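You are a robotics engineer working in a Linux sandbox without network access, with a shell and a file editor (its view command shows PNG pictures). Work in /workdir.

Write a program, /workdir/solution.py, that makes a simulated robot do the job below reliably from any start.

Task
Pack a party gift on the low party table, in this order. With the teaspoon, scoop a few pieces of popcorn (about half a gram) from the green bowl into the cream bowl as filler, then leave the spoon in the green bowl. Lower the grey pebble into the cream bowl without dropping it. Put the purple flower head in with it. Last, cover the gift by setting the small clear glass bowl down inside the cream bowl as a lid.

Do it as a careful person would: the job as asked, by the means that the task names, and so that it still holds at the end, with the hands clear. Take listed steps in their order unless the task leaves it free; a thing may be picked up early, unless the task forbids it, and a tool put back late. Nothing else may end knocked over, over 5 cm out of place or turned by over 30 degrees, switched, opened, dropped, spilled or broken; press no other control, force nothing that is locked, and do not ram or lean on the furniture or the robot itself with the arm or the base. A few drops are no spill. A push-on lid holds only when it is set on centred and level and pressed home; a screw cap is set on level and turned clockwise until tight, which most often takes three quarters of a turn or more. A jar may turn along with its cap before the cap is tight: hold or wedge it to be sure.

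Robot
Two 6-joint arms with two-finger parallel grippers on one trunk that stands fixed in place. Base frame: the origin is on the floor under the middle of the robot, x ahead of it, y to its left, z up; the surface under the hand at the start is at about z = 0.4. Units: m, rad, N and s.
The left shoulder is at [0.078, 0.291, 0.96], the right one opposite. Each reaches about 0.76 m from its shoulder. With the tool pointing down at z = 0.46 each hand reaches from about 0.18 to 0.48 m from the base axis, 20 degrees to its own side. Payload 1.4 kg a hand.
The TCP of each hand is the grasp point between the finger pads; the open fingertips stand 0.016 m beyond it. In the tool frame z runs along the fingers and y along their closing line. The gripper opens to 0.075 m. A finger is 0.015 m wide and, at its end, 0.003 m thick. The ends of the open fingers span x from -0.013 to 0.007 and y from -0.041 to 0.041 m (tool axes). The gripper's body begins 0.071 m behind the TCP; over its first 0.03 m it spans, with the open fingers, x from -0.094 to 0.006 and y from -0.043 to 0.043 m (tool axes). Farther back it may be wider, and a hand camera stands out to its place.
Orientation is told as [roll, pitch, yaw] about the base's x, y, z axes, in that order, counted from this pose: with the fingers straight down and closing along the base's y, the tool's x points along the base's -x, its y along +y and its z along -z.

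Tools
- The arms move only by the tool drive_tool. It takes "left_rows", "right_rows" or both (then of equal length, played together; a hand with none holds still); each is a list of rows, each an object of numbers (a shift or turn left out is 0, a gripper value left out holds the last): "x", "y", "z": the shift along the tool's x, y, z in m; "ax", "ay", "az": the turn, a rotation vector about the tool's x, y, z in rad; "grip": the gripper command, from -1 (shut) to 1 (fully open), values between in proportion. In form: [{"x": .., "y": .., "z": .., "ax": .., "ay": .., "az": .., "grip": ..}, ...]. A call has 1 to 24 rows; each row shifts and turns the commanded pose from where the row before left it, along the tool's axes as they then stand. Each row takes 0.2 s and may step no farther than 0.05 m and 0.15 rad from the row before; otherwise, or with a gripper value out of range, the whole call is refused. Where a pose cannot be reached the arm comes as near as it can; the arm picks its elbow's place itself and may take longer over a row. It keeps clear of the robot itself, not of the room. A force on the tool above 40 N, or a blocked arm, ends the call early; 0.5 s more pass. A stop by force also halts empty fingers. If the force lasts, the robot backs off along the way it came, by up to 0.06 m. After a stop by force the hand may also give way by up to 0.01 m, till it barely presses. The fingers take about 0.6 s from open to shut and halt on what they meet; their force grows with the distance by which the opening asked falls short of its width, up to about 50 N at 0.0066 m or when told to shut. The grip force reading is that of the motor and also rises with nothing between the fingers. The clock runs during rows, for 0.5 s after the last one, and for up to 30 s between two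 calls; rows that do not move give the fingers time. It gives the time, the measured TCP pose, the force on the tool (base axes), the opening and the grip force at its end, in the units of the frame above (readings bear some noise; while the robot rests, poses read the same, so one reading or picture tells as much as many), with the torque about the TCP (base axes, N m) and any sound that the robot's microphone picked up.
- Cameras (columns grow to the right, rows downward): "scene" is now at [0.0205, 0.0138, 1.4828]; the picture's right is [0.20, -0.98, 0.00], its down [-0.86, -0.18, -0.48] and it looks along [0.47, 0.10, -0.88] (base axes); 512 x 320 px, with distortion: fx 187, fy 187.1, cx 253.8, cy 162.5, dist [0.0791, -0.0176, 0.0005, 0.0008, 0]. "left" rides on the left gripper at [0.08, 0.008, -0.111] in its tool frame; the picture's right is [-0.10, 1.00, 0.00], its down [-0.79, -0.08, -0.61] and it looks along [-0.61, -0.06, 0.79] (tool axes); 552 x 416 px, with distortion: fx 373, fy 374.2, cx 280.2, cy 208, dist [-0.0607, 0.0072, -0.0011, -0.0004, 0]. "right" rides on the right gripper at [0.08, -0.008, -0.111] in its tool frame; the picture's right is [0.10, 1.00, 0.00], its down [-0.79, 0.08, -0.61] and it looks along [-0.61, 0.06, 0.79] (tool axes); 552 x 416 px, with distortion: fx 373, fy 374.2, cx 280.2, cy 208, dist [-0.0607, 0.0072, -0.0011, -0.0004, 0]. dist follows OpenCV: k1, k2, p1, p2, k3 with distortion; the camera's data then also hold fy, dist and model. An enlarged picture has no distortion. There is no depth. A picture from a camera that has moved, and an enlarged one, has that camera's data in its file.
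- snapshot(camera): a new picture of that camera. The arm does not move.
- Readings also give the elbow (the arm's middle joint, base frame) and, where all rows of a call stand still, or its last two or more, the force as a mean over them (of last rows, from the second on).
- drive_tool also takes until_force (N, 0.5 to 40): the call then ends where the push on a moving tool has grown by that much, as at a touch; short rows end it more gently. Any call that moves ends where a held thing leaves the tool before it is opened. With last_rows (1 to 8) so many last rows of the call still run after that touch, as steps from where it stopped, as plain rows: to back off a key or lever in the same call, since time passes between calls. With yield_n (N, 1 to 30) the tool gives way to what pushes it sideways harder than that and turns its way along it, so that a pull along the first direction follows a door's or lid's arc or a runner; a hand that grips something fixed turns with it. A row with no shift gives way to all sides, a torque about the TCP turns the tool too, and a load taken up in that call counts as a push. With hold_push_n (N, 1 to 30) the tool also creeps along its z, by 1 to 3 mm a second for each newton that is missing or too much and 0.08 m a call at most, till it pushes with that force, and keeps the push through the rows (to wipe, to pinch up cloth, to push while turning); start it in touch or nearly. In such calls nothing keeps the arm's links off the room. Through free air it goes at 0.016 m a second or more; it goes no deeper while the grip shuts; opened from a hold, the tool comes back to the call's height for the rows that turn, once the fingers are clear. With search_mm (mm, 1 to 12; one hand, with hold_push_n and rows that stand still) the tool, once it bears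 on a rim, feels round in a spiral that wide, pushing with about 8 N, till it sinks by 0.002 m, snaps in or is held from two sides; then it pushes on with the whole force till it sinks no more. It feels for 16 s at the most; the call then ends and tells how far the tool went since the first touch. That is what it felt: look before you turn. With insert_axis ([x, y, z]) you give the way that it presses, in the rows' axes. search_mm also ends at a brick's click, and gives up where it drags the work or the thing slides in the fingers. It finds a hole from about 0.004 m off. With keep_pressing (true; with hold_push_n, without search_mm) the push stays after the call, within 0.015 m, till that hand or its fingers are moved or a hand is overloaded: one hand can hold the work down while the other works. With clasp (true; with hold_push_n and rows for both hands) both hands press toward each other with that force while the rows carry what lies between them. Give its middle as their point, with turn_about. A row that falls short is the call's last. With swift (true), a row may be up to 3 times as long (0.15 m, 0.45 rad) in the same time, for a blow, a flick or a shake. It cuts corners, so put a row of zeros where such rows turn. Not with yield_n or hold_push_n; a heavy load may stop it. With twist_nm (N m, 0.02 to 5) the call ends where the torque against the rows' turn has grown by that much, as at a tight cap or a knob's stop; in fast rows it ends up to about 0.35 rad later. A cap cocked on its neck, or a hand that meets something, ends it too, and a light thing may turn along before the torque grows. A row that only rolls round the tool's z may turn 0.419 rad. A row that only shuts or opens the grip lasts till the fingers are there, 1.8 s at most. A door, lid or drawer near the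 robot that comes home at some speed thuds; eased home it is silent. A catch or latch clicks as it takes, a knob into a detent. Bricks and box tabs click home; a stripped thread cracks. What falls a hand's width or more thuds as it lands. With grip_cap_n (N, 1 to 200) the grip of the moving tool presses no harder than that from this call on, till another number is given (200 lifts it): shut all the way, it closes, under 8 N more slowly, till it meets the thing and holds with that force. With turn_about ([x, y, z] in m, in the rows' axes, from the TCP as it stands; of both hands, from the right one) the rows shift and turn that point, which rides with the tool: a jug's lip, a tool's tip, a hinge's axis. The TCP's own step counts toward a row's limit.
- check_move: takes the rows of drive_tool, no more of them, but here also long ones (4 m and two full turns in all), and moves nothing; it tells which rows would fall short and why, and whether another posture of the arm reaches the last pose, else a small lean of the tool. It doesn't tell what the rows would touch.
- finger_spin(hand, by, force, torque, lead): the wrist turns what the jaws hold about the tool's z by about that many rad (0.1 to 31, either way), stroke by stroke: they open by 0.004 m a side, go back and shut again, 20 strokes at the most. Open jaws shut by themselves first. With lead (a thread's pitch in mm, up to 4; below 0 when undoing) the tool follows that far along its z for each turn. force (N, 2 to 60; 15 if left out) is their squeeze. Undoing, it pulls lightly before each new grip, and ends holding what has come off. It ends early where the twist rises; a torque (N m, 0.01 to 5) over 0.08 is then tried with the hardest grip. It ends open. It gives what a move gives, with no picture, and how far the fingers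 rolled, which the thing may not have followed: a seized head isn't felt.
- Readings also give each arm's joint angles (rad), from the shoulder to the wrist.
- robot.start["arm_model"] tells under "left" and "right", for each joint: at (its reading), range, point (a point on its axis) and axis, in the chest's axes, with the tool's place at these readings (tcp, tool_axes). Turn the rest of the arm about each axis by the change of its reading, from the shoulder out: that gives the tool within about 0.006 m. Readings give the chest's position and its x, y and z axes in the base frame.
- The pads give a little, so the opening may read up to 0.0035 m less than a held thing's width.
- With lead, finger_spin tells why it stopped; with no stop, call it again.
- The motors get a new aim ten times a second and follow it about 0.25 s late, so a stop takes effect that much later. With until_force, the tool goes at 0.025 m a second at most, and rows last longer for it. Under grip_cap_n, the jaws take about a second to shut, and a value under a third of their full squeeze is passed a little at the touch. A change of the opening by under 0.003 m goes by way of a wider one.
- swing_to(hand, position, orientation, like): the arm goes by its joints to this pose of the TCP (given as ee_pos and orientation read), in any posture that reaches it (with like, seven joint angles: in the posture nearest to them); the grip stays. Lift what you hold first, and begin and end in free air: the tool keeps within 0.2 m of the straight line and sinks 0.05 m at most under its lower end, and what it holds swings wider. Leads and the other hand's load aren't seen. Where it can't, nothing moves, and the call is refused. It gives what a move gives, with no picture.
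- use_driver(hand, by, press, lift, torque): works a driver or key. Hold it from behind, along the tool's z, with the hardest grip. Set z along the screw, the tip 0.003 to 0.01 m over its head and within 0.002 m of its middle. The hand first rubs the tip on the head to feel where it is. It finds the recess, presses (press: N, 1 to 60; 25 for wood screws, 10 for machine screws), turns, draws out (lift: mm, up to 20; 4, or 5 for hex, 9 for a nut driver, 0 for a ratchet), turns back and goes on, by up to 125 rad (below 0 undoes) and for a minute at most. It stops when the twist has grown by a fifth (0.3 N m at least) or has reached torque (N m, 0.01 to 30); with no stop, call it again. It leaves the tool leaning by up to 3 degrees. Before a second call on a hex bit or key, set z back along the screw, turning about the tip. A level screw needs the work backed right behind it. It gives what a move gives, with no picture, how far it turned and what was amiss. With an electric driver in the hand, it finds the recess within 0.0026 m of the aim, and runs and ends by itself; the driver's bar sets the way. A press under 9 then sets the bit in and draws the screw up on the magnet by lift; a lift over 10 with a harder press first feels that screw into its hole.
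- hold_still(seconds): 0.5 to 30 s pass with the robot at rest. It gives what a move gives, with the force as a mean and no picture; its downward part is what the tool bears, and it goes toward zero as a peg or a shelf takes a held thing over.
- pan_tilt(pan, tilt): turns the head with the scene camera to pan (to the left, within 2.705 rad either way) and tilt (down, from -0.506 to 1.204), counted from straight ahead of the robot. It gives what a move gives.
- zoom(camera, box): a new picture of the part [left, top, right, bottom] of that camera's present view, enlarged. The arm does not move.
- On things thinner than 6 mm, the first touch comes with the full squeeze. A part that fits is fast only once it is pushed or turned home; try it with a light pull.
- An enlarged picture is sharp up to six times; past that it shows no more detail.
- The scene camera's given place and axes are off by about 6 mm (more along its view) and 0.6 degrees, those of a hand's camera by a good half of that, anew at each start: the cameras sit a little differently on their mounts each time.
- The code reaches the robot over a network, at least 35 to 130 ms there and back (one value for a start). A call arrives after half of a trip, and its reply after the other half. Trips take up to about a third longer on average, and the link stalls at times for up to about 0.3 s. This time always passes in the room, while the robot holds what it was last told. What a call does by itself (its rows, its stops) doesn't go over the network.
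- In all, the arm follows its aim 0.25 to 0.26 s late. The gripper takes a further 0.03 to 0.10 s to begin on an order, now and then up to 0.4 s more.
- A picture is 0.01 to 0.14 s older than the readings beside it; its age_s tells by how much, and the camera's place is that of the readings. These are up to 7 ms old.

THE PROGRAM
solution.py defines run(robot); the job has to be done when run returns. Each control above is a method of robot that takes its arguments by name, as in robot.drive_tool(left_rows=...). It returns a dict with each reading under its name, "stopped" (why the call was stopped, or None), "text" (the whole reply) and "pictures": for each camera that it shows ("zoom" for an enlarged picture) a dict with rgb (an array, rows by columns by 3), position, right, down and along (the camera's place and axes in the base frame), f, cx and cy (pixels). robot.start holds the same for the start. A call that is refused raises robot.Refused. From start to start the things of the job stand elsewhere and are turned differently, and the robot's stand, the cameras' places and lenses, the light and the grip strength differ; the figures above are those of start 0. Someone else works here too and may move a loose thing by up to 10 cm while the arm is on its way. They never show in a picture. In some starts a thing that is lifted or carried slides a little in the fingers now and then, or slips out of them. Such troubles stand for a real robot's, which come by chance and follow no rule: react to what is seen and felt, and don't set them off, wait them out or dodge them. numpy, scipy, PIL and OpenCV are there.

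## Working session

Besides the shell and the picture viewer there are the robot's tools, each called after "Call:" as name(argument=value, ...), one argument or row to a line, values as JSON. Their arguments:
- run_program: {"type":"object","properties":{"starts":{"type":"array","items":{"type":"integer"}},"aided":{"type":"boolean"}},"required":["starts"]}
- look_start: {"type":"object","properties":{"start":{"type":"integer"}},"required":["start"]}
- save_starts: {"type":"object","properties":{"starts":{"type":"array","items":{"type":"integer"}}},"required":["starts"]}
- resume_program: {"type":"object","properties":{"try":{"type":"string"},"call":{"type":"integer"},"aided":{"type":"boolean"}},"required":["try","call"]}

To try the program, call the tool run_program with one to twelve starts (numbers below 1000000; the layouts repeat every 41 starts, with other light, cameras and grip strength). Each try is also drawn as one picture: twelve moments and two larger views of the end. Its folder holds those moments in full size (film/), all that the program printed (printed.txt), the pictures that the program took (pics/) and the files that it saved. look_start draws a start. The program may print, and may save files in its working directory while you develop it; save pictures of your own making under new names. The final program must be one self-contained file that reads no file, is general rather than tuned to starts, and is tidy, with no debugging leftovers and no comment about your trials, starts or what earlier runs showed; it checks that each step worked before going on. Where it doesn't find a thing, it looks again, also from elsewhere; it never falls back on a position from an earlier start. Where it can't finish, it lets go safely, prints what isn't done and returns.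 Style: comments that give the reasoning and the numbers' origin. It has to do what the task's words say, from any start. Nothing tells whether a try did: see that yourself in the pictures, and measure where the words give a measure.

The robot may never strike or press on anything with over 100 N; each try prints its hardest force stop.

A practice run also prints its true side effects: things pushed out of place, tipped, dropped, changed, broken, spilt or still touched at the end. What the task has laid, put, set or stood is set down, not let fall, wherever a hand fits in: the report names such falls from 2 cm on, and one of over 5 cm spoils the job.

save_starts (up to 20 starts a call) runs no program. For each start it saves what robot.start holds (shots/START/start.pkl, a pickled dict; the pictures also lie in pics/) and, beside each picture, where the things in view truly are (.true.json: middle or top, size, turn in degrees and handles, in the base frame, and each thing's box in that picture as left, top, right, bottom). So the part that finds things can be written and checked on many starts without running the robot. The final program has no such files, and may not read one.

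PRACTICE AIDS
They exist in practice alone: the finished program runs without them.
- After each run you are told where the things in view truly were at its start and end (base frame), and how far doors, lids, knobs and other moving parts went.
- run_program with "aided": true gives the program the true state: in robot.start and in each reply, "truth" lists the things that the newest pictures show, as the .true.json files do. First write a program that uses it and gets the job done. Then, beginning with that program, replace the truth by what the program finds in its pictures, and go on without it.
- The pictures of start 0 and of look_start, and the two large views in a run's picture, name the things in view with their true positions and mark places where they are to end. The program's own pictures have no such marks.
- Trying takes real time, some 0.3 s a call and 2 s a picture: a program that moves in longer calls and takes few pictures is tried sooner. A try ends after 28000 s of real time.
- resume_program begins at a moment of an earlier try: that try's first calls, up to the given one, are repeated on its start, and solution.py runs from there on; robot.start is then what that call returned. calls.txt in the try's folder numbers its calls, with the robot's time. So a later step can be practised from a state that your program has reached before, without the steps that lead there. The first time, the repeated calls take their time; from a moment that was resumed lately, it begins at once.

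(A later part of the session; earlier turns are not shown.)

```bash
cd /workdir; cat src/30_vision.py src/32_fingers.py src/35_looks.py src/37_popcorn.py
```

```text
# --------------------------------------------------------------------------- pictures

CAMERA_DOUBT = np.array([20 * MM] * 3 + [4 * DEG] * 3)  # of a thing's pose in a camera's frame


def ramp(value, low, high):
    return np.clip((value - low) / (high - low), 0, 1)


def camera_pose(picture):
    """The stated pose of a picture's camera: x to the right, y down, z along the view."""
    pose = shift(*picture["position"])
    axes = np.transpose([picture["right"], picture["down"], picture["along"]])
    pose[:3, :3] = Rotation.from_matrix(axes).as_matrix()
    return pose


class View:
    """A picture without distortion, with its colours counted from the table paper's.

    Logarithms of colour ratios do not change in a shadow, and taking off the
    paper's own values removes the light's and the camera's cast. That leaves the
    maps blue (blue over red), green (green over both), light (brightness) and
    texture (how much the brightness varies from pixel to pixel).
    """

    def __init__(self, picture, camera, mount, joints, openings, belief, papers):
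        self.camera, self.mount, self.belief = camera, mount, belief
        self.joints, self.openings = dict(joints), dict(openings)
        self.focal, self.centre = picture["f"], np.array([picture["cx"], picture["cy"]])
        self.rgb = picture["rgb"]
        if "dist" in picture:
            ideal = np.array([[self.focal, 0, self.centre[0]], [0, self.focal, self.centre[1]],
                              [0, 0, 1]])
            lens = ideal.copy()
            lens[1, 1] = picture["fy"]
            self.rgb = cv2.undistort(self.rgb, lens, np.array(picture["dist"]), None, ideal)
        self.hidden = self.robot_mask()
        red, green, blue = cv2.split(np.log(cv2.GaussianBlur(np.float32(self.rgb), (0, 0), 0.7) + 4))
        colour = np.dstack([blue - red, green - (red + blue) / 2, green])
        papers.append(self.paper(colour))
        usual = np.median(papers, axis=0)  # stands in where a close view shows no paper
        paper = papers[-1] if abs(papers[-1] - usual)[0] < 0.12 else usual
        self.blue, self.green, self.light = cv2.split(colour - np.float32(paper))
        ripple = self.light - cv2.GaussianBlur(self.light, (0, 0), 1.5)
        self.texture = np.sqrt(cv2.GaussianBlur(ripple**2, (0, 0), 1))

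    def pose(self, state=None):
        pose = self.mount @ nudge(self.belief.entry(self.camera + " camera", state))
        if self.camera in ARMS:
            pose = self.belief.tool(self.camera, self.joints, state) @ pose
        return pose

    def flatten(self, points):
        """Pixels of points given in the camera's frame."""
        return points[..., :2] / np.maximum(points[..., 2:], 0.01) * self.focal + self.centre

    def pixels(self, points):
        return self.flatten(apply(np.linalg.inv(self.pose()), points))

    def on_level(self, pixels, height):
        """Where the rays of these pixels meet the level plane at that height."""
        pose = self.pose()
        rays = np.c_[(pixels - self.centre) / self.focal, np.ones(len(pixels))] @ pose[:3, :3].T
        return place_of(pose) + rays * (height - pose[Z, 3]) / np.minimum(rays[:, Z:], -0.05)

    def sample(self, image, pixels):
        """The image's values there; not a number outside it and where the robot is in the way."""
        return map_coordinates(np.where(self.hidden, np.nan, image),
                               [pixels[..., 1], pixels[..., 0]], order=1, cval=np.nan)

    def bare(self):
        """The pixels that show plain paper, lit or in a shadow."""
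        paper = (abs(self.blue) < 0.08) & (abs(self.green) < 0.04) & (abs(self.light) < 0.35)
        return np.uint8(paper & ~self.hidden)

    def robot_mask(self):
        """Pixels that either arm covers, with a margin for what is not known of its place."""
        mask = np.zeros(self.rgb.shape[:2], np.uint8)
        to_camera = np.linalg.inv(self.pose())
        for side in ARMS:
            true_joints = self.joints[side] + self.belief.joint_error(side)
            *bends, tool = self.belief.chains[side].links(true_joints)
            parts = [apply(tool, part) for part in hand_parts(side, self.openings[side])]
            if side == self.camera:
                parts = parts[:3]
            else:
                cube = box(*[[-35, 35]] * 3)  # the links are about 7 cm thick
                ends = [place_of(bend) + cube for bend in bends] + [parts[3]]
                parts += [np.r_[a, b] for a, b in zip(ends, ends[1:])]
            for part in parts:
                part = apply(to_camera, part)
                if part[:, Z].min() > 0.02:
                    cv2.fillConvexPoly(mask, cv2.convexHull(np.int32(self.flatten(part))), 1)
        return cv2.dilate(mask, np.ones((11, 11), np.uint8)) > 0

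    def paper(self, colour):
        """The commonest colour of the table within the arms' reach, away from the bowls."""
        xs, ys = grid(np.arange(0.34, 0.64, 0.004), np.arange(-0.34, 0.38, 0.004))
        points = np.c_[xs, ys, np.full(len(xs), TABLE)]
        for name in ("green bowl", "cream bowl"):
            if name in self.belief.anchor:
                points = points[apart(points, place_of(self.belief.thing(name, self.joints))) > 0.1]
        pixels = self.pixels(points)
        values = np.transpose([self.sample(channel, pixels) for channel in cv2.split(colour)])
        values = values[np.isfinite(values[:, 0])]
        if len(values) < 100:
            values = colour[~self.hidden]
        scale = np.array([0.04, 0.02, 0.25])  # how much the paper itself varies
        values = values[::max(len(values) // 600, 1)]
        alike = np.linalg.norm((values[:, None] - values) / scale, axis=-1) < 1
        return values[alike[alike.sum(1).argmax()]].mean(0)


class Look:
    """What a thing looks like, and how to find it in a view.

    Finding has two stages: a template of its outline is laid over the view as
    seen on a level plane, and from the best place the outline is drawn onto the
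    picture's edges.
    """

    cell = 2 * MM  # of the level map
    band = 10 * MM  # width of the surround that has to look different
    border = 1.0  # how far in from the outline the thing has its look
    yaws = np.zeros(1)
    least_score = 0.3
    least_share = 0.75  # of the outline in view that has to lie on edges
    known_share = 1.0  # and the share that does where the thing is known to be
    least_step = 0.3
    roughness = 0.3 * MM  # how far the true outline may lie from the model's
    convex = True

    def __init__(self, points, height):
        self.points, self.height = points, height

    def likeness(self, view):
        """How much each pixel looks like the thing, from 0 to 1."""
        raise NotImplementedError

    def contrast(self, view):
        """A map that steps down at the thing's outline."""
        return self.likeness(view)

    def contour(self, flat):
        """Indices of the model's points that go round its outline, given their 2D places."""
        return cv2.convexHull(np.float32(flat), returnPoints=False)[:, 0] if self.convex \
            else np.arange(len(flat))

    def template(self, yaw, sight):
        """Weights for the level map: positive on the thing, negative around it."""
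        points = apply(turn(Z, yaw), self.points)
        flat = points[:, :2] - sight[:2] / sight[Z] * (points[:, Z:] - self.height)
        half = int((abs(flat).max() + self.band) / self.cell) + 2
        inside = np.zeros((2 * half + 1,) * 2, np.uint8)
        corners = np.int32(16 * (flat[self.contour(flat), ::-1] / self.cell + half))
        cv2.fillPoly(inside, [corners], 1, shift=4)
        away = cv2.distanceTransform(1 - inside, cv2.DIST_L2, 3) * self.cell
        inside = inside * (cv2.distanceTransform(inside, cv2.DIST_L2, 3) * self.cell < self.border)
        around = (away > self.cell) & (away <= self.cell + self.band)
        return np.float32(inside / inside.sum() - around / around.sum())

    def scores(self, view, pixels, sight):
        """For each of the yaws, how well the thing fits at each place of the level map."""
        seen = np.float32(np.nan_to_num(view.sample(self.likeness(view), pixels) - 0.5))
        for yaw in self.yaws:
            yield cv2.filter2D(seen, -1, self.template(yaw, sight))

    def spot(self, view, middle, reach):
        """The best place within reach of middle for the thing to stand at, on middle's level.

        Gives its pose and a score, which is 1 for a perfect match in full view.
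        """
        steps = np.arange(-reach - 0.08, reach + 0.08, self.cell)
        xs, ys = np.meshgrid(middle[X] + steps, middle[Y] + steps, indexing="ij")
        points = np.dstack([xs, ys, np.full(xs.shape, middle[Z] + self.height)])
        sight = middle - place_of(view.pose())
        within, best = apart(points, middle) <= reach, (-1, None)
        for yaw, scores in zip(self.yaws, self.scores(view, view.pixels(points), sight)):
            scores = np.where(within, scores, -1)
            k = np.unravel_index(scores.argmax(), scores.shape)
            if scores[k] > best[0]:
                best = scores[k], shift(xs[k], ys[k], middle[Z]) @ turn(Z, yaw)
        return best[1], float(best[0])

    def outline(self, view, pose, count=140):
        """Points evenly round the outline of the thing at pose (camera frame), with normals."""
        flat = view.flatten(apply(pose, self.points))
        order = self.contour(flat)
        order = np.r_[order, order[0]]
        sides = np.diff(flat[order], axis=0)
        way = np.r_[0, np.cumsum(np.linalg.norm(sides, axis=1) + 1e-9)]
        at = (np.arange(count) + 0.5) * way[-1] / count
        points = np.transpose([np.interp(at, way, column) for column in self.points[order].T])
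        sides = sides[np.searchsorted(way, at) - 1]
        outward = np.sign(cv2.contourArea(np.float32(flat[order]), True))
        return points, outward * sides[:, ::-1] * [1, -1] / np.linalg.norm(sides, axis=1)[:, None]

    def clean(self, view, rays):
        """Whether the picture is as it should be around an edge at each step of these rays."""
        return True

    def edges(self, view, contrast, pixels, normals, reach):
        """The strongest step within reach (pixels) along each normal: its offset, or nan."""
        steps = np.arange(-reach, reach + 0.1, 0.5)

        def rays(offset):
            return pixels[:, None] + (steps + offset)[:, None] * normals[:, None]

        drop = sum(view.sample(contrast, rays(-d)) - view.sample(contrast, rays(d))
                   for d in (0.7, 1.7)) / 2
        shown = np.isfinite(drop[:, len(steps) // 2])
        drop = np.nan_to_num(drop) * self.clean(view, rays) * (1 - 0.3 * (steps / reach) ** 2)
        top = drop.max(1, keepdims=True)
        peak = np.maximum(drop - 0.6 * top, 0) * (abs(steps - steps[drop.argmax(1), None]) < 2.2)
        offsets = peak @ steps / (peak.sum(1) + 1e-9)
        return np.where(shown & (top[:, 0] > self.least_step), offsets, np.nan), shown

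    def trace(self, view, pose, spread):
        """Draw the outline onto the edges, from about this pose. Gives a Sighting or None."""
        start = np.linalg.inv(view.pose()) @ pose
        scale = view.focal / max(start[Z, 3], 0.05)  # pixels per metre
        contrast, six = self.contrast(view), np.zeros(6)
        for reach in np.maximum(self.band * scale * np.array([1, 0.7, 0.5, 0.3, 0.2]), 2.5):
            points, normals = self.outline(view, start @ nudge(six))
            pixels = view.flatten(apply(start @ nudge(six), points))
            offsets, shown = self.edges(view, contrast, pixels, normals, reach)
            hit = np.isfinite(offsets)
            if hit.sum() < 15:
                return None
            sighting = Sighting(view, points[hit], normals[hit],
                                pixels[hit] + offsets[hit, None] * normals[hit])
            noise = max(np.hypot(0.5, self.roughness * scale), reach / 6)
            six = sighting.fit(start, six, spread, noise, alike=5)
        good = abs(sighting.errors(start @ nudge(six))) < 2.5 * noise
        sighting = Sighting(view, sighting.points[good], sighting.normals[good],
                            sighting.pixels[good])
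        sighting.pose = pose @ nudge(six)
        sighting.noise = noise * np.sqrt(max(good.sum() / 15, 1))  # worth 15 separate points
        sighting.shown, sighting.share = shown.mean(), good.sum() / shown.sum()
        return sighting

    def find(self, view, middle, reach, last=None):
        """A Sighting of the thing within reach of middle, or None.

        last is its pose so far. There it is traced even if too little shows for the template.
        """
        pose, score = self.spot(view, middle, reach)
        starts = [pose] * (score > self.least_score) + [last] * (last is not None)
        sightings = [self.trace(view, start, CAMERA_DOUBT) for start in starts]
        sightings = [sighting for sighting in sightings if sighting and sighting.shown > 0.3]
        if not sightings:
            return None
        best = max(sightings, key=lambda sighting: sighting.share)
        best.score = score
        known = last is not None and apart(place_of(best.pose), place_of(last)) < 10 * MM
        return best if best.share > self.least_share or known and best.share > self.known_share \
            else None


class Sighting:
    """Points of a thing's model, and the edges in a view that they belong on."""

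    def __init__(self, view, points, normals, pixels):
        self.view, self.points, self.normals, self.pixels = view, points, normals, pixels
        self.pose = None  # of the thing, as this view alone has it
        self.noise = 1.0  # of each point, in pixels
        self.shown = 1.0  # share of the outline that is in view
        self.share = 1.0  # share of that which lies on edges
        self.score = 0.0  # of the template

    def errors(self, pose):
        """Distances (pixels) from the edges, with the thing at pose in the camera's frame."""
        return np.sum((self.view.flatten(apply(pose, self.points)) - self.pixels) * self.normals, 1)

    def fit(self, start, six, spread, noise, alike=1):
        """Improve the offset six from the pose start, giving little weight to stray points.

        alike is the number of neighbouring points that err together.
        """
        for _ in range(3):
            errors, slope = jacobian(lambda s: self.errors(start @ nudge(s)), six, range(6))
            weighed = slope.T / (noise**2 + errors**2) / alike
            six = six - np.linalg.solve(weighed @ slope + np.diag(spread**-2.0),
                                        weighed @ errors + six / spread**2)
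        return six


def fingertip(view, guess):
    """The pixel of the fingertip near guess, or None where it does not stand out."""
    left, top = np.int32(guess) - 35
    light, blue = (m[top:top + 80, left:left + 70] for m in (view.light, view.blue))
    finger = (light < -0.3) & (blue > 0.1)  # dark grey: bluer than paper, floor and shadows
    _, labels = cv2.connectedComponents(np.uint8(finger))
    rows, columns = np.nonzero(finger & (labels == np.bincount(labels[-1], finger[-1]).argmax()))
    # Seen from the camera, the last 20 rows of a finger cover about 300 pixels.
    if len(rows) == 0 or rows.min() == 0 or not 220 < np.sum(rows < rows.min() + 20) < 380:
        return None
    end = rows < rows.min() + 6
    return np.array([left + columns[end].mean(), top + rows[end].mean()])


class BowlLook(Look):
    """Both snack bowls are bluer than the paper, the cream by 0.2 and the green by 0.55.

    Their glazed outsides mirror the paper, so it is the bright rim that is traced.
    """

    cell = 3 * MM
    border = 25 * MM  # the middle may be filled
    least_step = 0.08
    known_share = 0.4  # against the floor, or through the glass, half of the rim has no edge

    def __init__(self, green):
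        super().__init__(np.concatenate([ring(r, z, 90) for r, z in BOWL_LIP]), BOWL_RIM)
        self.is_green = green

    def likeness(self, view):
        if self.is_green:
            return ramp(view.blue, 0.2, 0.35) * ramp(view.green, 0.04, 0.09)
        return (ramp(view.blue, 0.05, 0.12) * ramp(view.blue, 0.45, 0.35)
                * ramp(abs(view.green), 0.08, 0.05) * ramp(view.light, -0.3, -0.1))

    def contrast(self, view):
        return view.blue + np.maximum(view.light, -0.6) / 2

    def clean(self, view, rays):
        inside = rays(-2.5)
        return (view.sample(view.blue, inside) > 0.07) & (view.sample(view.light, inside) > -0.3)


class GlassLook(Look):
    """Of the clear bowl only the scalloped rim shows well, as a ring of dark dashes."""

    border = 6 * MM
    band = 6 * MM
    least_share = 0.55
    least_step = 0.1
    roughness = 0.7 * MM

    def __init__(self):
        super().__init__(ring(GLASS_WALL[-1, 0], GLASS_WALL[-1, 1], 90), GLASS_RIM)

    def likeness(self, view):
        return ramp(view.texture, 0.015, 0.05)

    def contrast(self, view):
        return -np.maximum(view.light, -0.5)


class PebbleLook(Look):
    """The pebble is told by the daisy painted on its top: a yellow dot amid five teal ones.

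    Its grey outline is lost among the glass's reflections. One teal dot is small,
    so the four large ones give the way that the pebble points.
    """

    def __init__(self):
        super().__init__(DAISY, DAISY[0, Z])

    @staticmethod
    def dots(view, mask):
        """The pixels of the green enough patches in mask, largest first."""
        mask = np.uint8(mask & (view.green > 0.1) & ~view.hidden)
        _, _, stats, centres = cv2.connectedComponentsWithStats(mask, connectivity=4)
        return centres[1:][np.argsort(-stats[1:, cv2.CC_STAT_AREA])]

    def find(self, view, middle, reach, last=None):
        yellow, teal = self.dots(view, view.blue < -0.15), self.dots(view, view.blue > 0.45)
        centres = view.on_level(yellow, middle[Z] + DAISY[0, Z])
        for pixel, centre in zip(yellow, centres):
            spokes = view.on_level(teal, middle[Z] + DAISY[1:, Z].mean()) - centre
            near = np.flatnonzero(np.linalg.norm(spokes, axis=1) < 15 * MM)[:4]
            if len(near) < 4 or apart(centre, middle) > reach:
                continue
            yaw = bearing(spokes[near].sum(0))
            near = near[np.argsort(wrap(bearing(spokes[near]) - yaw))]
            sighting = Sighting(view, np.repeat(DAISY, 2, 0), np.tile(np.eye(2), (5, 1)),
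                                np.repeat(np.r_[[pixel], teal[near]], 2, 0))
            pose = shift(*centre[:2], middle[Z]) @ turn(Z, yaw)
            start = np.linalg.inv(view.pose()) @ pose
            scale = view.focal / start[Z, 3]
            six = sighting.fit(start, np.zeros(6), ANYHOW, scale * 0.5 * MM)
            if abs(sighting.errors(start @ nudge(six))).max() < scale * 1.5 * MM:
                sighting.pose = pose @ turn(Z, six[5])
                sighting.noise, sighting.score = scale * 1.2 * MM, 1.0
                return sighting
        return None


class FlowerLook(Look):
    """Purple: far bluer than the paper and short of green."""

    band = 8 * MM
    roughness = 1.5 * MM

    def __init__(self):
        super().__init__(ring(PETAL_TIPS[0], PETAL_TIPS[1]), PETAL_TIPS[1])

    def likeness(self, view):
        return ramp(view.blue, 0.25, 0.5) * ramp(view.green, -0.08, -0.2)

    def contrast(self, view):
        """The purple patches with the notches between their petals filled."""
        purple = cv2.morphologyEx(np.uint8(self.likeness(view) > 0.5), cv2.MORPH_OPEN, None)
        for patch in cv2.findContours(purple, cv2.RETR_EXTERNAL, cv2.CHAIN_APPROX_SIMPLE)[0]:
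            cv2.fillConvexPoly(purple, cv2.convexHull(patch), 1)
        return np.float32(purple)


class SpoonLook(Look):
    """Polished steel mirrors the grey room: bluer than the paper, and lighter or darker."""

    band = 6 * MM
    yaws = np.arange(0, 360, 4) * DEG
    least_share = 0.6
    least_step = 0.08
    roughness = 0.5 * MM
    convex = False

    def __init__(self):
        super().__init__(np.r_[SPOON_LINE, SPOON_LINE[::-1] * [1, -1, 1]], 7 * MM)

    def likeness(self, view):
        """All that is not paper, so that the table's patterned edge has no free surround."""
        unlike = np.hypot(view.blue, self.relief(view) / 2)
        return np.maximum(ramp(unlike, 0.08, 0.2), ramp(view.light, -0.4, -0.6))

    def contrast(self, view):
        relief = self.relief(view)  # down to -0.3 it may be the spoon's shadow
        return np.minimum(view.blue + np.maximum(np.maximum(relief, -relief - 0.3), 0) / 2, 0.35)

    @staticmethod
    def relief(view):
        """Brightness counted from that of the paper nearby."""
        around = cv2.medianBlur(np.uint8(255 * ramp(view.light, -1, 1)), 51) / 127.5 - 1
        return view.light - np.clip(around, -0.4, 0.3)


class HandleLook(SpoonLook):
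    """The end of the spoon that sticks out of the fingers, in a frame at the place where they hold it."""

    def __init__(self, frame):
        super().__init__()
        self.points = apply(np.linalg.inv(frame), self.points[self.points[:, X] < 10 * MM])

    def clean(self, view, rays):
        return abs(view.sample(view.green, rays(4))) < 0.05  # not against the green bowl


def spoon_on_rim(view, bowl):
    """The pose of a spoon that lies in the bowl with its handle over the rim, or None.

    The handle is a streak of glints and dark lines across the smooth glaze and paper.
    A spoon with its cup on the bowl's floor dips by 33 degrees.
    """
    side, skew, out = grid(np.arange(0, 360, 1.5) * DEG, np.arange(-21, 22, 3) * DEG,
                           np.arange(15, 51, 5) * MM)
    poses = (shift(*bowl) @ turn(Z, side) @ shift(-69 * MM, 0, BOWL_RIM) @ turn(Z, skew)
             @ turn(Y, 33 * DEG) @ shift(SPOON_LINE[0, X] - out))
    along = np.arange(-78, -9, 4) * MM
    line = np.c_[along, 0 * along, np.interp(along, SPOON_LINE[::-1, X], SPOON_LINE[::-1, Z])]
    rough = ramp(view.texture, 0.015, 0.05)
    left, middle, right = (view.sample(rough, view.pixels(apply(poses, line + [0, y * MM, 0])))
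                           for y in (-11, 0, 11))
    streak = np.nan_to_num(middle - np.maximum(left, right))
    scores = np.mean(streak * np.sign(along - SPOON_LINE[-1, X] + 2 * MM), axis=1)
    return poses[scores.argmax()] if scores.max() > 0.45 else None


LOOKS = {"green bowl": BowlLook(green=True), "cream bowl": BowlLook(green=False),
         "glass bowl": GlassLook(), "pebble": PebbleLook(), "flower": FlowerLook(),
         "spoon": SpoonLook()}




def discs(view, likeness, middle, reach):
    """The centres of the pieces of popcorn within reach of middle, given on middle's level.

    Discs of a piece's size are laid on the map one by one. A piece is lighter or yellower
    than what is around it, by 0.1 or more. That tells it from a tint that the pieces cast
    on the glaze, and shows where the discs belong in a cluster.
    """
    scale = view.focal / np.linalg.norm(middle - place_of(view.pose()))
    radius = scale * PIECE_SIZE[X] / 2
    likeness = np.float32(likeness * ~view.hidden)
    core = cv2.getStructuringElement(cv2.MORPH_ELLIPSE, (2 * round(0.8 * radius) + 1,) * 2)
    relief = np.subtract(*[cv2.GaussianBlur(view.light - view.blue, (0, 0), k * radius)
                           for k in (0.4, 1)])
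    within = np.zeros(likeness.shape, np.uint8)
    cv2.circle(within, np.int32(view.pixels(middle[None])[0]), int(reach * scale), 1, -1)
    pixels = []
    while True:
        cover = cv2.filter2D(likeness, -1, core / core.sum()) * within * (relief > 0.05)
        if cover.max() < 0.7:
            return view.on_level(np.reshape(pixels, (-1, 2)), middle[Z])
        pixels.append(cv2.minMaxLoc(np.where(cover < 0.7, -1, cover + relief))[3])
        cv2.circle(likeness, pixels[-1], round(radius), 0, -1)


def pieces_in_bowl(view, bowl):
    """The pieces are yellow or off-white; even the white are 0.1 less blue than the cream glaze."""
    glaze = np.concatenate([ring(r * MM, r * MM / 2) for r in range(10, 60, 10)]) + bowl
    usual = np.nanpercentile(view.sample(view.blue, view.pixels(glaze)), 60)
    # The head looks in from behind, so pieces high on the wall seem to lie 5 mm farther ahead.
    return discs(view, ramp(usual - view.blue, 0.04, 0.08), bowl + [5 * MM, 0, 15 * MM], 44 * MM)


def popcorn_in_green(view):
    """How much each pixel looks like popcorn and not like the green glaze, which is 0.55 blue."""
    return ramp(view.blue, 0.3, 0.2)


def pieces_on_spoon(view, cup):
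    """The white pieces are lighter than the paper behind, and less blue than the steel's gleam."""
    white = ramp(view.light, 0.02, 0.1) * ramp(view.blue, 0.225, 0.185)
    yellow = ramp(view.blue, 0.02, -0.03) * ramp(view.green, 0.025, 0.045)
    likeness = np.maximum(white, yellow * ramp(view.light, -0.5, -0.3))
    return discs(view, likeness, cup + [0, 0, 10 * MM], 32 * MM)
```

```bash
cd /workdir; cat src/40_motion.py src/50_world.py src/60_planning.py src/65_search.py
```

```text
# --------------------------------------------------------------------------- moving

# How far friction leaves each joint behind its command (rad), from the readings of slow moves.
LAG = np.array([0.003, 0.012, 0.004, 0.004, 0.004, 0.004])
WIDEST = 75 * MM
NOTHING = np.zeros((0, 3))  # the points of an empty hand's load
CLEAR = TABLE + 0.09  # hand and load travel above this; a bowl with the spoon in it is 80 mm high


class Hand:
    """Moves one arm so that its tool truly gets to a pose.

    Two errors are made up for. The belief tells what the readings get wrong.
    Friction acts like play: a joint stops LAG short of its command, so every
    command leads by that much in the way that the joint is turning.
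    """

    def __init__(self, world, side):
        self.world, self.side, self.chain = world, side, world.chains[side]
        self.aim = self.command = self.joints
        self.way = self.run = np.zeros(6)  # each joint's last direction, and how far it went so
        self.squeeze = 200  # the cap on the fingers' force
        self.source = None  # the pose from which the thing in the fingers was taken
        # Within the joints' ranges, the shoulder keeps from turning into the trunk, the
        # elbow from being straight, and the wrist from folding the camera onto the forearm.
        self.low = np.maximum(self.chain.low + LAG, [-np.inf, 0, 0.42, -1.0, -np.inf, -np.inf])
        self.high = np.minimum(self.chain.high - LAG, [0.93] + [np.inf] * 5)

    @property
    def joints(self):
        return self.world.joints[self.side]

    @property
    def opening(self):
        return self.world.openings[self.side]

    @property
    def holds(self):
        """The name of the thing in the fingers, or None."""
        holders = self.world.belief.holder
        return next((name for name in holders if holders[name] == self.side), None)

    def pose(self):
        return self.world.belief.tool(self.side, self.world.joints)

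    def held(self):
        """The pose of the thing in the fingers, in the tool's frame."""
        return np.linalg.inv(self.pose()) @ self.world.where(self.holds)

    def load(self):
        return apply(self.held(), SKINS[self.holds]) if self.holds else NOTHING

    def has_lost(self):
        """The fingers keep pressing, so they shut when a thing slips out. Empty they read 0-0.6 mm."""
        return self.holds is not None and self.opening < 1 * MM

    def posture(self, pose):
        """The readings at which the tool has this pose."""
        return self.chain.inverse(pose) - self.world.belief.joint_error(self.side)

    def reserve(self, pose):
        """How far (rad) the posture for a pose is from the nearest limit; below 0 if beyond."""
        posture = self.posture(pose)
        return np.nan_to_num(np.minimum(posture - self.low, self.high - posture).min(-1), nan=-1)

    def within_reach(self, pose):
        """The pose, drawn toward the shoulder by as much as it takes to reach it."""
        way, back = bearing(place_of(pose) - self.chain.base), np.arange(0, 80, 0.5) * MM
        poses = shift(-back * np.cos(way), -back * np.sin(way)) @ pose
        return poses[np.argmax(self.reserve(poses) >= 0)]

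    def play(self, postures, touching=False):
        """Go through postures, one each 0.2 s. In touch, the unmade part of a move is kept."""
        if not np.all(np.isfinite(postures)):
            raise Trouble("a pose is out of reach")
        rows = []
        for posture in np.clip(postures, self.chain.low + LAG, self.chain.high - LAG):
            change = posture - self.aim
            moves = abs(change) > 0.001  # the readings' last digit
            way = np.where(moves, np.sign(change), self.way)
            self.run = self.run * (way == self.way) + abs(change) * moves
            self.aim, self.way = np.where(moves, posture, self.aim), way
            command = np.where(moves, posture + way * LAG, self.command)
            before, after = self.chain.forward(np.array([self.command, command]))
            for pose in between(before, after, 0.049, 0.148):  # the limits of a row
                step = map(float, six_of(np.linalg.inv(before) @ pose))
                rows.append(dict(zip(("x", "y", "z", "ax", "ay", "az"), step)))
                before = pose
            self.command = command
        for first in range(0, len(rows), 24):
            self.drive(rows[first:first + 24])
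            if self.has_lost():
                self.halt(f"the {self.holds} has slipped out")
        if not touching:
            # A joint that followed is at the edge of its play, whatever the sums say.
            followed = self.run - (self.aim - self.joints) * self.way > 0.0015
            lead = np.where(followed, self.way * LAG, np.clip(self.command - self.joints, -LAG, LAG))
            short = np.linalg.norm(place_of(self.aimed_pose() - self.pose()))
            self.aim, self.command, self.run = self.joints, self.joints + lead, np.zeros(6)
            if short > 30 * MM:  # a free move ends within 12 mm
                raise Trouble(f"the {self.side} arm fell short")

    def drive(self, rows, **options):
        stopped = self.world.call("drive_tool", **{self.side + "_rows": rows}, **options)["stopped"]
        if stopped:
            self.halt(stopped)

    def halt(self, reason):
        self.aim = self.command = self.joints
        self.run = np.zeros(6)
        raise Trouble(f"the {self.side} arm halted: {reason}")

    def follow(self, poses, step=25 * MM, swing=6 * DEG, touching=False):
        """Go along straight lines through these poses, at most step and swing in 0.2 s."""
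        way = [self.aimed_pose()]
        for pose in poses:
            way.extend(between(way[-1], pose, step, swing))
        self.play(self.posture(np.array(way[1:])), touching)

    def move(self, pose, **pace):
        self.follow([pose], **pace)

    def settle(self, pose, within=1.8 * MM):
        """Take out what a move has left over, slowly; a turn counts at 10 cm from the tool."""
        for _ in range(3):
            error = six_of(np.linalg.inv(self.pose()) @ pose)
            if np.linalg.norm(error * [1, 1, 1, 0.1, 0.1, 0.1]) < within:
                return
            self.move(pose, step=1.5 * MM)

    def travel(self, pose, step=35 * MM, swing=8 * DEG):
        """Rise until hand and load are clear, swing across by the joints, and come down to pose.

        Between two postures that the arm can take it can take all, which does not hold
        for a straight line near the edge of its reach.
        """
        points = np.concatenate([*hand_parts(self.side, self.opening), self.load()])
        error, here = self.world.belief.joint_error(self.side), self.pose()

        def lowest(poses):
            return apply(poses, points)[..., Z].min()

        for extra in np.arange(5, 100, 15) * MM:  # what hangs from the hand may dip on the way
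            ends = [shift(z=max(CLEAR + extra - lowest(end), 0)) @ end for end in (here, pose)]
            corners = self.posture(np.array([here, *ends, pose]))
            if lowest(self.chain.forward(np.linspace(*corners[1:3], 20) + error)) > CLEAR:
                break
        postures = []
        for a, b in zip(corners, corners[1:]):
            if np.all(np.isfinite(b - a)) and abs(b - a).max() < 0.002:
                continue
            fine = np.linspace(a, b, 201)
            poses = self.chain.forward(fine)
            length = np.linalg.norm(np.diff(place_of(poses), axis=0), axis=1).sum()
            count = np.nan_to_num(max(length / step, np.linalg.norm(b - a) / swing / 1.3))
            postures.extend(np.linspace(a, b, int(count) + 2)[1:])
        self.play(np.array(postures or [corners[-1]]))

    def aimed_pose(self):
        """Where the tool would be if nothing were in its way."""
        return self.chain.forward(self.aim + self.world.belief.joint_error(self.side))

    def feel_down(self, farthest, step=2 * MM):
        """Sink in small steps until something bears the hand; tells whether it did.

        Friction hides a light touch from the force reading, but it shows in how far
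        the tool stays behind its aim: up to 2 mm in free air, and 3 mm at about 6 N.
        """
        start = self.pose()
        for depth in np.arange(step, farthest + step, step):
            self.move(self.within_reach(shift(z=-depth) @ start), touching=True)
            if self.pose()[Z, 3] - self.aimed_pose()[Z, 3] > 2.7 * MM:
                return True
        return False

    def rise(self, height, step=15 * MM):
        self.move(shift(z=height) @ self.pose(), step=step)

    def grip(self, opening, force=200):
        """Open or shut the fingers to this width, pressing with that force at most."""
        grip = float(np.clip(2 * opening / WIDEST - 1, -1, 1))
        self.squeeze = force
        self.drive([{"grip": grip}], grip_cap_n=force)
        return self.opening


# --------------------------------------------------------------------------- the world


class World:
    """The robot, its two hands, and what is known of the things on the table."""

    def __init__(self, robot):
        self.robot = robot
        self.chains = {side: Chain(robot.start, side) for side in ARMS}
        self.belief = Belief(self.chains)
        self.joints = None
        self.read(robot.start)
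        self.hands = {side: Hand(self, side) for side in ARMS}
        self.lenses = dict(robot.start["pictures"])
        self.mounts = {side: np.linalg.inv(self.chains[side].forward(self.joints[side]))
                       @ camera_pose(self.lenses[side]) for side in ARMS}
        self.papers = {camera: [] for camera in self.lenses}
        self.table_view = self.table_corners = None
        self.handled = set()  # the things that the fingers have been at

    def read(self, reading):
        joints = {side: np.array(reading[side + "_joint angles"])[JOINTS] for side in ARMS}
        for side in ARMS if self.joints else ():
            self.belief.travel(side, np.linalg.norm(joints[side] - self.joints[side]))
        self.reading, self.joints = reading, joints
        self.openings = {side: reading[side + "_grip_width"] for side in ARMS}

    def call(self, control, **arguments):
        reply = getattr(self.robot, control)(**arguments)
        if "left_joint angles" in reply:
            self.read(reply)
        return reply

    def where(self, name):
        return self.belief.thing(name, self.joints)

    def place(self, name):
        return place_of(self.where(name))

    def turn_head(self, pan, tilt):
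        self.call("pan_tilt", pan=pan, tilt=tilt)
        picture = self.call("snapshot", camera="scene")["pictures"]["scene"]
        self.mounts["scene"] = camera_pose(picture)

    def view(self, camera, point=None, size=None):
        """A new view; with point, enlarged to show about size (m) from top to bottom there."""
        if camera in ARMS:  # the soft arm creeps on after a move, and a picture is up to 0.14 s old
            self.call("hold_still", seconds=0.5)
        if point is None:
            picture = self.call("snapshot", camera=camera)["pictures"][camera]
        else:
            lens, pose = self.lenses[camera], self.mounts[camera]
            if camera in ARMS:
                pose = self.hands[camera].pose() @ pose
            point = apply(np.linalg.inv(pose), np.array([point]))[0]
            ray = point[:2] / point[Z]
            ray = ray * np.polyval([lens["dist"][1], lens["dist"][0], 1], ray @ ray)
            whole = np.array(lens["rgb"].shape[1::-1])
            half = whole / 2 * np.clip(size * lens["f"] / point[Z] / whole[1], 1 / 6, 1)
            middle = np.clip(ray * lens["f"] + [lens["cx"], lens["cy"]], half, whole - half)
            frame = [float(edge) for edge in (*middle - half, *middle + half)]
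            picture = self.call("zoom", camera=camera, box=frame)["pictures"]["zoom"]
        return View(picture, camera, self.mounts[camera], self.joints, self.openings, self.belief,
                    self.papers[camera])

    def learn(self, name, sighting):
        """Take a sighting into the belief, unless it does not fit what is known."""
        view, belief = sighting.view, self.belief

        def misfit(state):
            pose = np.linalg.inv(view.pose(state)) @ belief.thing(name, view.joints, state)
            return sighting.errors(pose) / sighting.noise

        arms = [side for side in ARMS if side in (view.camera, belief.holder[name])]
        entries = [name, view.camera + " camera"] + arms + [side + " give" for side in arms]
        return belief.update(misfit, entries, limit=50)

    def ground(self, name, point):
        """The point under this one that the thing would rest on: in a bowl, or on the table."""
        height = TABLE
        if name == "glass bowl" and self.is_over(point, "cream bowl"):
            height += BOWL_FLOOR + PEBBLE_SIZE[Z]
        elif name in ("pebble", "flower") and any(self.is_over(point, bowl) for bowl in VESSELS):
            height += BOWL_FLOOR
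        return np.r_[point[:2], height]

    def stands(self, name):
        """Whether the thing has been found, and is in no hand."""
        return name in self.belief.anchor and not self.belief.holder[name]

    def is_over(self, point, bowl):
        return self.stands(bowl) and apart(point, self.place(bowl)) < 55 * MM

    def settle(self, name, pose):
        """The thing has been moved or let go: it rests at about this pose."""
        foot = self.ground(name, place_of(pose))
        spread = ON_TABLE if foot[Z] == TABLE else ANYHOW
        if name == "pebble" and self.is_over(foot, "glass bowl"):
            spread = IN_BOWL
        turns = name in ("pebble", "spoon")  # the others are round, and keep the base's axes
        self.belief.put(name, shift(*foot) @ turn(Z, turns * bearing(pose[:3, X])),
                        spread * [1, 1, 1, 1, 1, turns])

    def accept(self, name, sighting):
        """Learn from a sighting. If it does not fit, the thing has been moved, or it is a poor one."""
        if self.stands(name):
            if self.learn(name, sighting):
                return
            if apart(place_of(sighting.pose), self.place(name)) < 12 * MM and sighting.share < 0.9:
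                return
        # One view tells the direction of a thing far better than its distance.
        view, point = sighting.view, place_of(sighting.pose)
        foot = view.on_level(view.pixels(point[None]), self.ground(name, point)[Z])[0]
        self.settle(name, shift(*foot - point) @ sighting.pose)
        self.learn(name, sighting)

    def see(self, view, name, reach=0.13):
        """Find a thing near where it was; tells whether.

        The reach covers the 10 cm by which someone else may have moved it.
        """
        middle = self.ground(name, self.place(name))
        sighting = LOOKS[name].find(view, middle, reach, self.where(name))
        if sighting:
            self.accept(name, sighting)
        return sighting is not None

    def find_table(self, view):
        """The table's top is the convex hull of the largest patch of plain paper."""
        paper = cv2.morphologyEx(view.bare(), cv2.MORPH_OPEN, np.ones((5, 5)))
        patches = cv2.findContours(paper, cv2.RETR_EXTERNAL, cv2.CHAIN_APPROX_SIMPLE)[0]
        self.table_view = view
        self.table_corners = cv2.convexHull(max(patches, key=cv2.contourArea))[:, 0]

    def inland(self, points):
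        """How far inside the paper's edge these points lie."""
        corners = self.table_view.on_level(self.table_corners, TABLE)[:, :2]
        sides = ConvexHull(corners).equations
        return -(points[..., :2] @ sides[:, :2].T + sides[:, 2]).max(-1)

    def find_fingers(self, views):
        """The fingertips' places in a hand's pictures tell how its camera sits on it."""
        view = views[0]
        half = view.openings[view.camera] / 2
        for sign in (-1, 1):
            tip = (FINGERTIP + [0, half, 0]) * [1, sign, 1]

            def pixel(state, tip=tip):
                mount = view.mount @ nudge(self.belief.entry(view.camera + " camera", state))
                return view.flatten(apply(np.linalg.inv(mount), tip[None]))[0]

            found = [fingertip(v, pixel(None)) for v in views]
            found = [p for p in found if p is not None]
            if found:
                seen = np.median(found, axis=0)
                self.belief.update(lambda state: pixel(state) - seen, [view.camera + " camera"], 20)

    def room(self, points, ignore=()):
        """The least distance of each set of points from the bowls."""
        room = np.ones(points.shape[:-2])
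        for name, vessel in VESSELS.items():
            if self.stands(name) and name not in ignore:
                room = np.minimum(room, vessel.distance(points, self.place(name)).min(-1, initial=1))
        return room


# --------------------------------------------------------------------------- choosing poses

CLUTTER = 12 * MM  # what the hand's body keeps above the table: brushes lie there, 6 mm high


def outward(hand, point):
    """The direction from the hand's shoulder to a point."""
    return bearing(np.asarray(point) - hand.chain.base)


def fingertips(pose, opening):
    """The corners of both fingers' ends."""
    corners = box([-7, 6], [0, 3], [16]) + [0, opening / 2, 0]
    return apply(pose, np.r_[corners, corners * [1, -1, 1]])


def lowered(pose, opening, height):
    """The pose moved up or down until the fingers' lowest corner is at that height."""
    return shift(z=height - fingertips(pose, opening)[..., Z].min(-1)) @ pose


def choose(hand, ways, cost, opening, load=NOTHING, ignore=(), least_room=1 * MM):
    """The index of the best of these ways, each a row of poses, or None if none will do.

    A way has to be within reach, and to keep the hand and its load (points in the tool
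    frame) off the bowls. Costs count like radians of unwanted turn; joints within 0.08
    rad of a limit add to them, and so does room of less than 10 mm.
    """
    reserve = hand.reserve(ways).min(-1)
    cost = np.where(reserve >= 0, cost + 5 * np.maximum(0.08 - reserve, 0), np.inf)
    points = hand_skin(hand.side, opening)
    body = points[:, Z] < -60 * MM
    order, best = np.argsort(cost), (np.inf, None)
    for first in range(0, min(len(order), 1500), 10):
        batch = order[first:first + 10]
        if cost[batch[0]] >= best[0]:
            break
        placed = apply(ways[batch], points)
        room = np.minimum(hand.world.room(placed, ignore),
                          placed[..., body, Z].min(-1) - TABLE - CLUTTER)
        room = np.minimum(room, hand.world.room(apply(ways[batch], load), ignore)).min(-1)
        total = np.where(room > least_room, cost[batch] + 60 * np.maximum(0.01 - room, 0), np.inf)
        if total.min() < best[0]:
            best = total.min(), batch[total.argmin()]
    return best[1]


def best_way(hand, ways, *arguments, **options):
    best = choose(hand, ways, *arguments, **options)
    if best is None:
        raise Trouble(f"the {hand.side} arm has no way to get there")
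    return ways[best]


def raised(poses, *heights):
    """For each of the poses, a row of it lifted by these heights."""
    return shift(z=np.array(heights)) @ poses[:, None]


def vantage(hand, point, distance, aside=0.0, least_lean=0.0):
    """A pose from which the camera looks down on point, at about that distance.

    The point is put a quarter of the way up the picture, where no finger hides it.
    """
    azimuth, lean, far = grid(np.arange(-30, 31, 10) * DEG, np.arange(least_lean, 0.9, 5 * DEG),
                              distance * np.array([1, 1.15, 1.3, 1.5]))
    poses = aimed(outward(hand, point) + aside + azimuth, lean)
    sight = place_of(poses @ hand.world.mounts[hand.side] @ shift(0, -0.27 * far, far))
    poses = shift(*(point - sight).T) @ poses
    cost = lean + 3 * far + 0.3 * abs(azimuth) + 100 * np.maximum(CLEAR + 0.02 - poses[:, Z, 3], 0)
    return best_way(hand, poses[:, None], cost, WIDEST, hand.load())[0]




# --------------------------------------------------------------------------- looking for things

BOWLS = ("green bowl", "cream bowl")


def park(hand):
    """Up and out to the side, where the arm hides nothing from the head."""
    sign = 1 if hand.side == "left" else -1
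    hand.travel(shift(0.33, sign * 0.46, 0.70) @ aimed(sign * 0.5, 0.0))


def pick_out(world, names, views, middles):
    """Take in the best sighting of each thing in these views. Gives the names not found."""
    missing = []
    for name in names:
        found = [LOOKS[name].find(view, middle, 0.24) for view, middle in zip(views, middles)]
        best = max(filter(None, found), key=lambda s: s.score * s.share * s.shown, default=None)
        if best:
            world.accept(name, best)
        else:
            missing.append(name)
    return missing


def search(world, *names):
    """Look for things all over the table: with the head, and then with the hands' cameras."""
    for hand in world.hands.values():
        park(hand)
    middles = [np.array([0.47, y, TABLE]) for y in (-0.26, 0, 0.26)]
    names = pick_out(world, names, [world.view("scene", m, 0.42) for m in middles], middles)
    for side, ys in (("left", (0.1, 0.3)), ("right", (-0.1, -0.3))):
        hand = world.hands[side]
        for middle in (np.array([0.48, y, TABLE]) for y in ys if names):
            hand.travel(vantage(hand, middle, 0.33))
            names = pick_out(world, names, [world.view(side)], [middle])
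            park(hand)
    if names:
        raise Trouble(f"the {names[0]} is not to be found")


def glance(hand, name):
    """One picture from the hand: tells whether the thing was found in it.

    The bowls are taken in whenever they show, since they tie the views together.
    """
    world = hand.world
    view = world.view(hand.side)
    for bowl in VESSELS:
        if bowl != name and world.stands(bowl):
            in_view = np.isfinite(view.sample(view.light, view.pixels(world.place(bowl)[None])))
            world.see(view, bowl, reach=0.13 if in_view else 0.03)
    return world.see(view, name)


def has_stayed(hand, name):
    """Look, without moving, whether a thing is still where it was. Someone may have moved it."""
    world = hand.world
    before = world.place(name)
    seen = glance(hand, name) or world.see(world.view("scene", before, 0.35), name)
    return seen and apart(world.place(name), before) < 12 * MM


def calibrate(hand, bowl):
    """Three views of a bowl from different sides show how the arm's readings err."""
    world, views = hand.world, []
    inward = 1 if hand.side == "right" else -1
    hand.grip(WIDEST)
    for distance, aside, lean in ((0.33, 0, 0), (0.28, 0.5, 0), (0.25, -0.3, 25 * DEG)):
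        hand.travel(vantage(hand, world.place(bowl) + [0, 0, 0.05], distance, inward * aside, lean))
        views.append(world.view(hand.side))
        for name in BOWLS:
            world.see(views[-1], name)
    world.find_fingers(views)


def inspect(hand, name):
    """Find a thing from close by. If it does not show, look from elsewhere, then all over."""
    world = hand.world
    for aside in (0, 0.6, 0, -0.6, 0.3):
        before = world.place(name)
        hand.travel(vantage(hand, before + [0, 0, LOOKS[name].height], 0.23, aside))
        if hand.opening < 50 * MM and not hand.holds:
            hand.grip(WIDEST)  # shut fingers stand in the middle of the picture
        if glance(hand, name):
            if apart(world.place(name), before) < 40 * MM:  # else it was at the picture's edge
                return
        elif aside:
            search(world, name)
    raise Trouble(f"the {name} does not show from close by")
```

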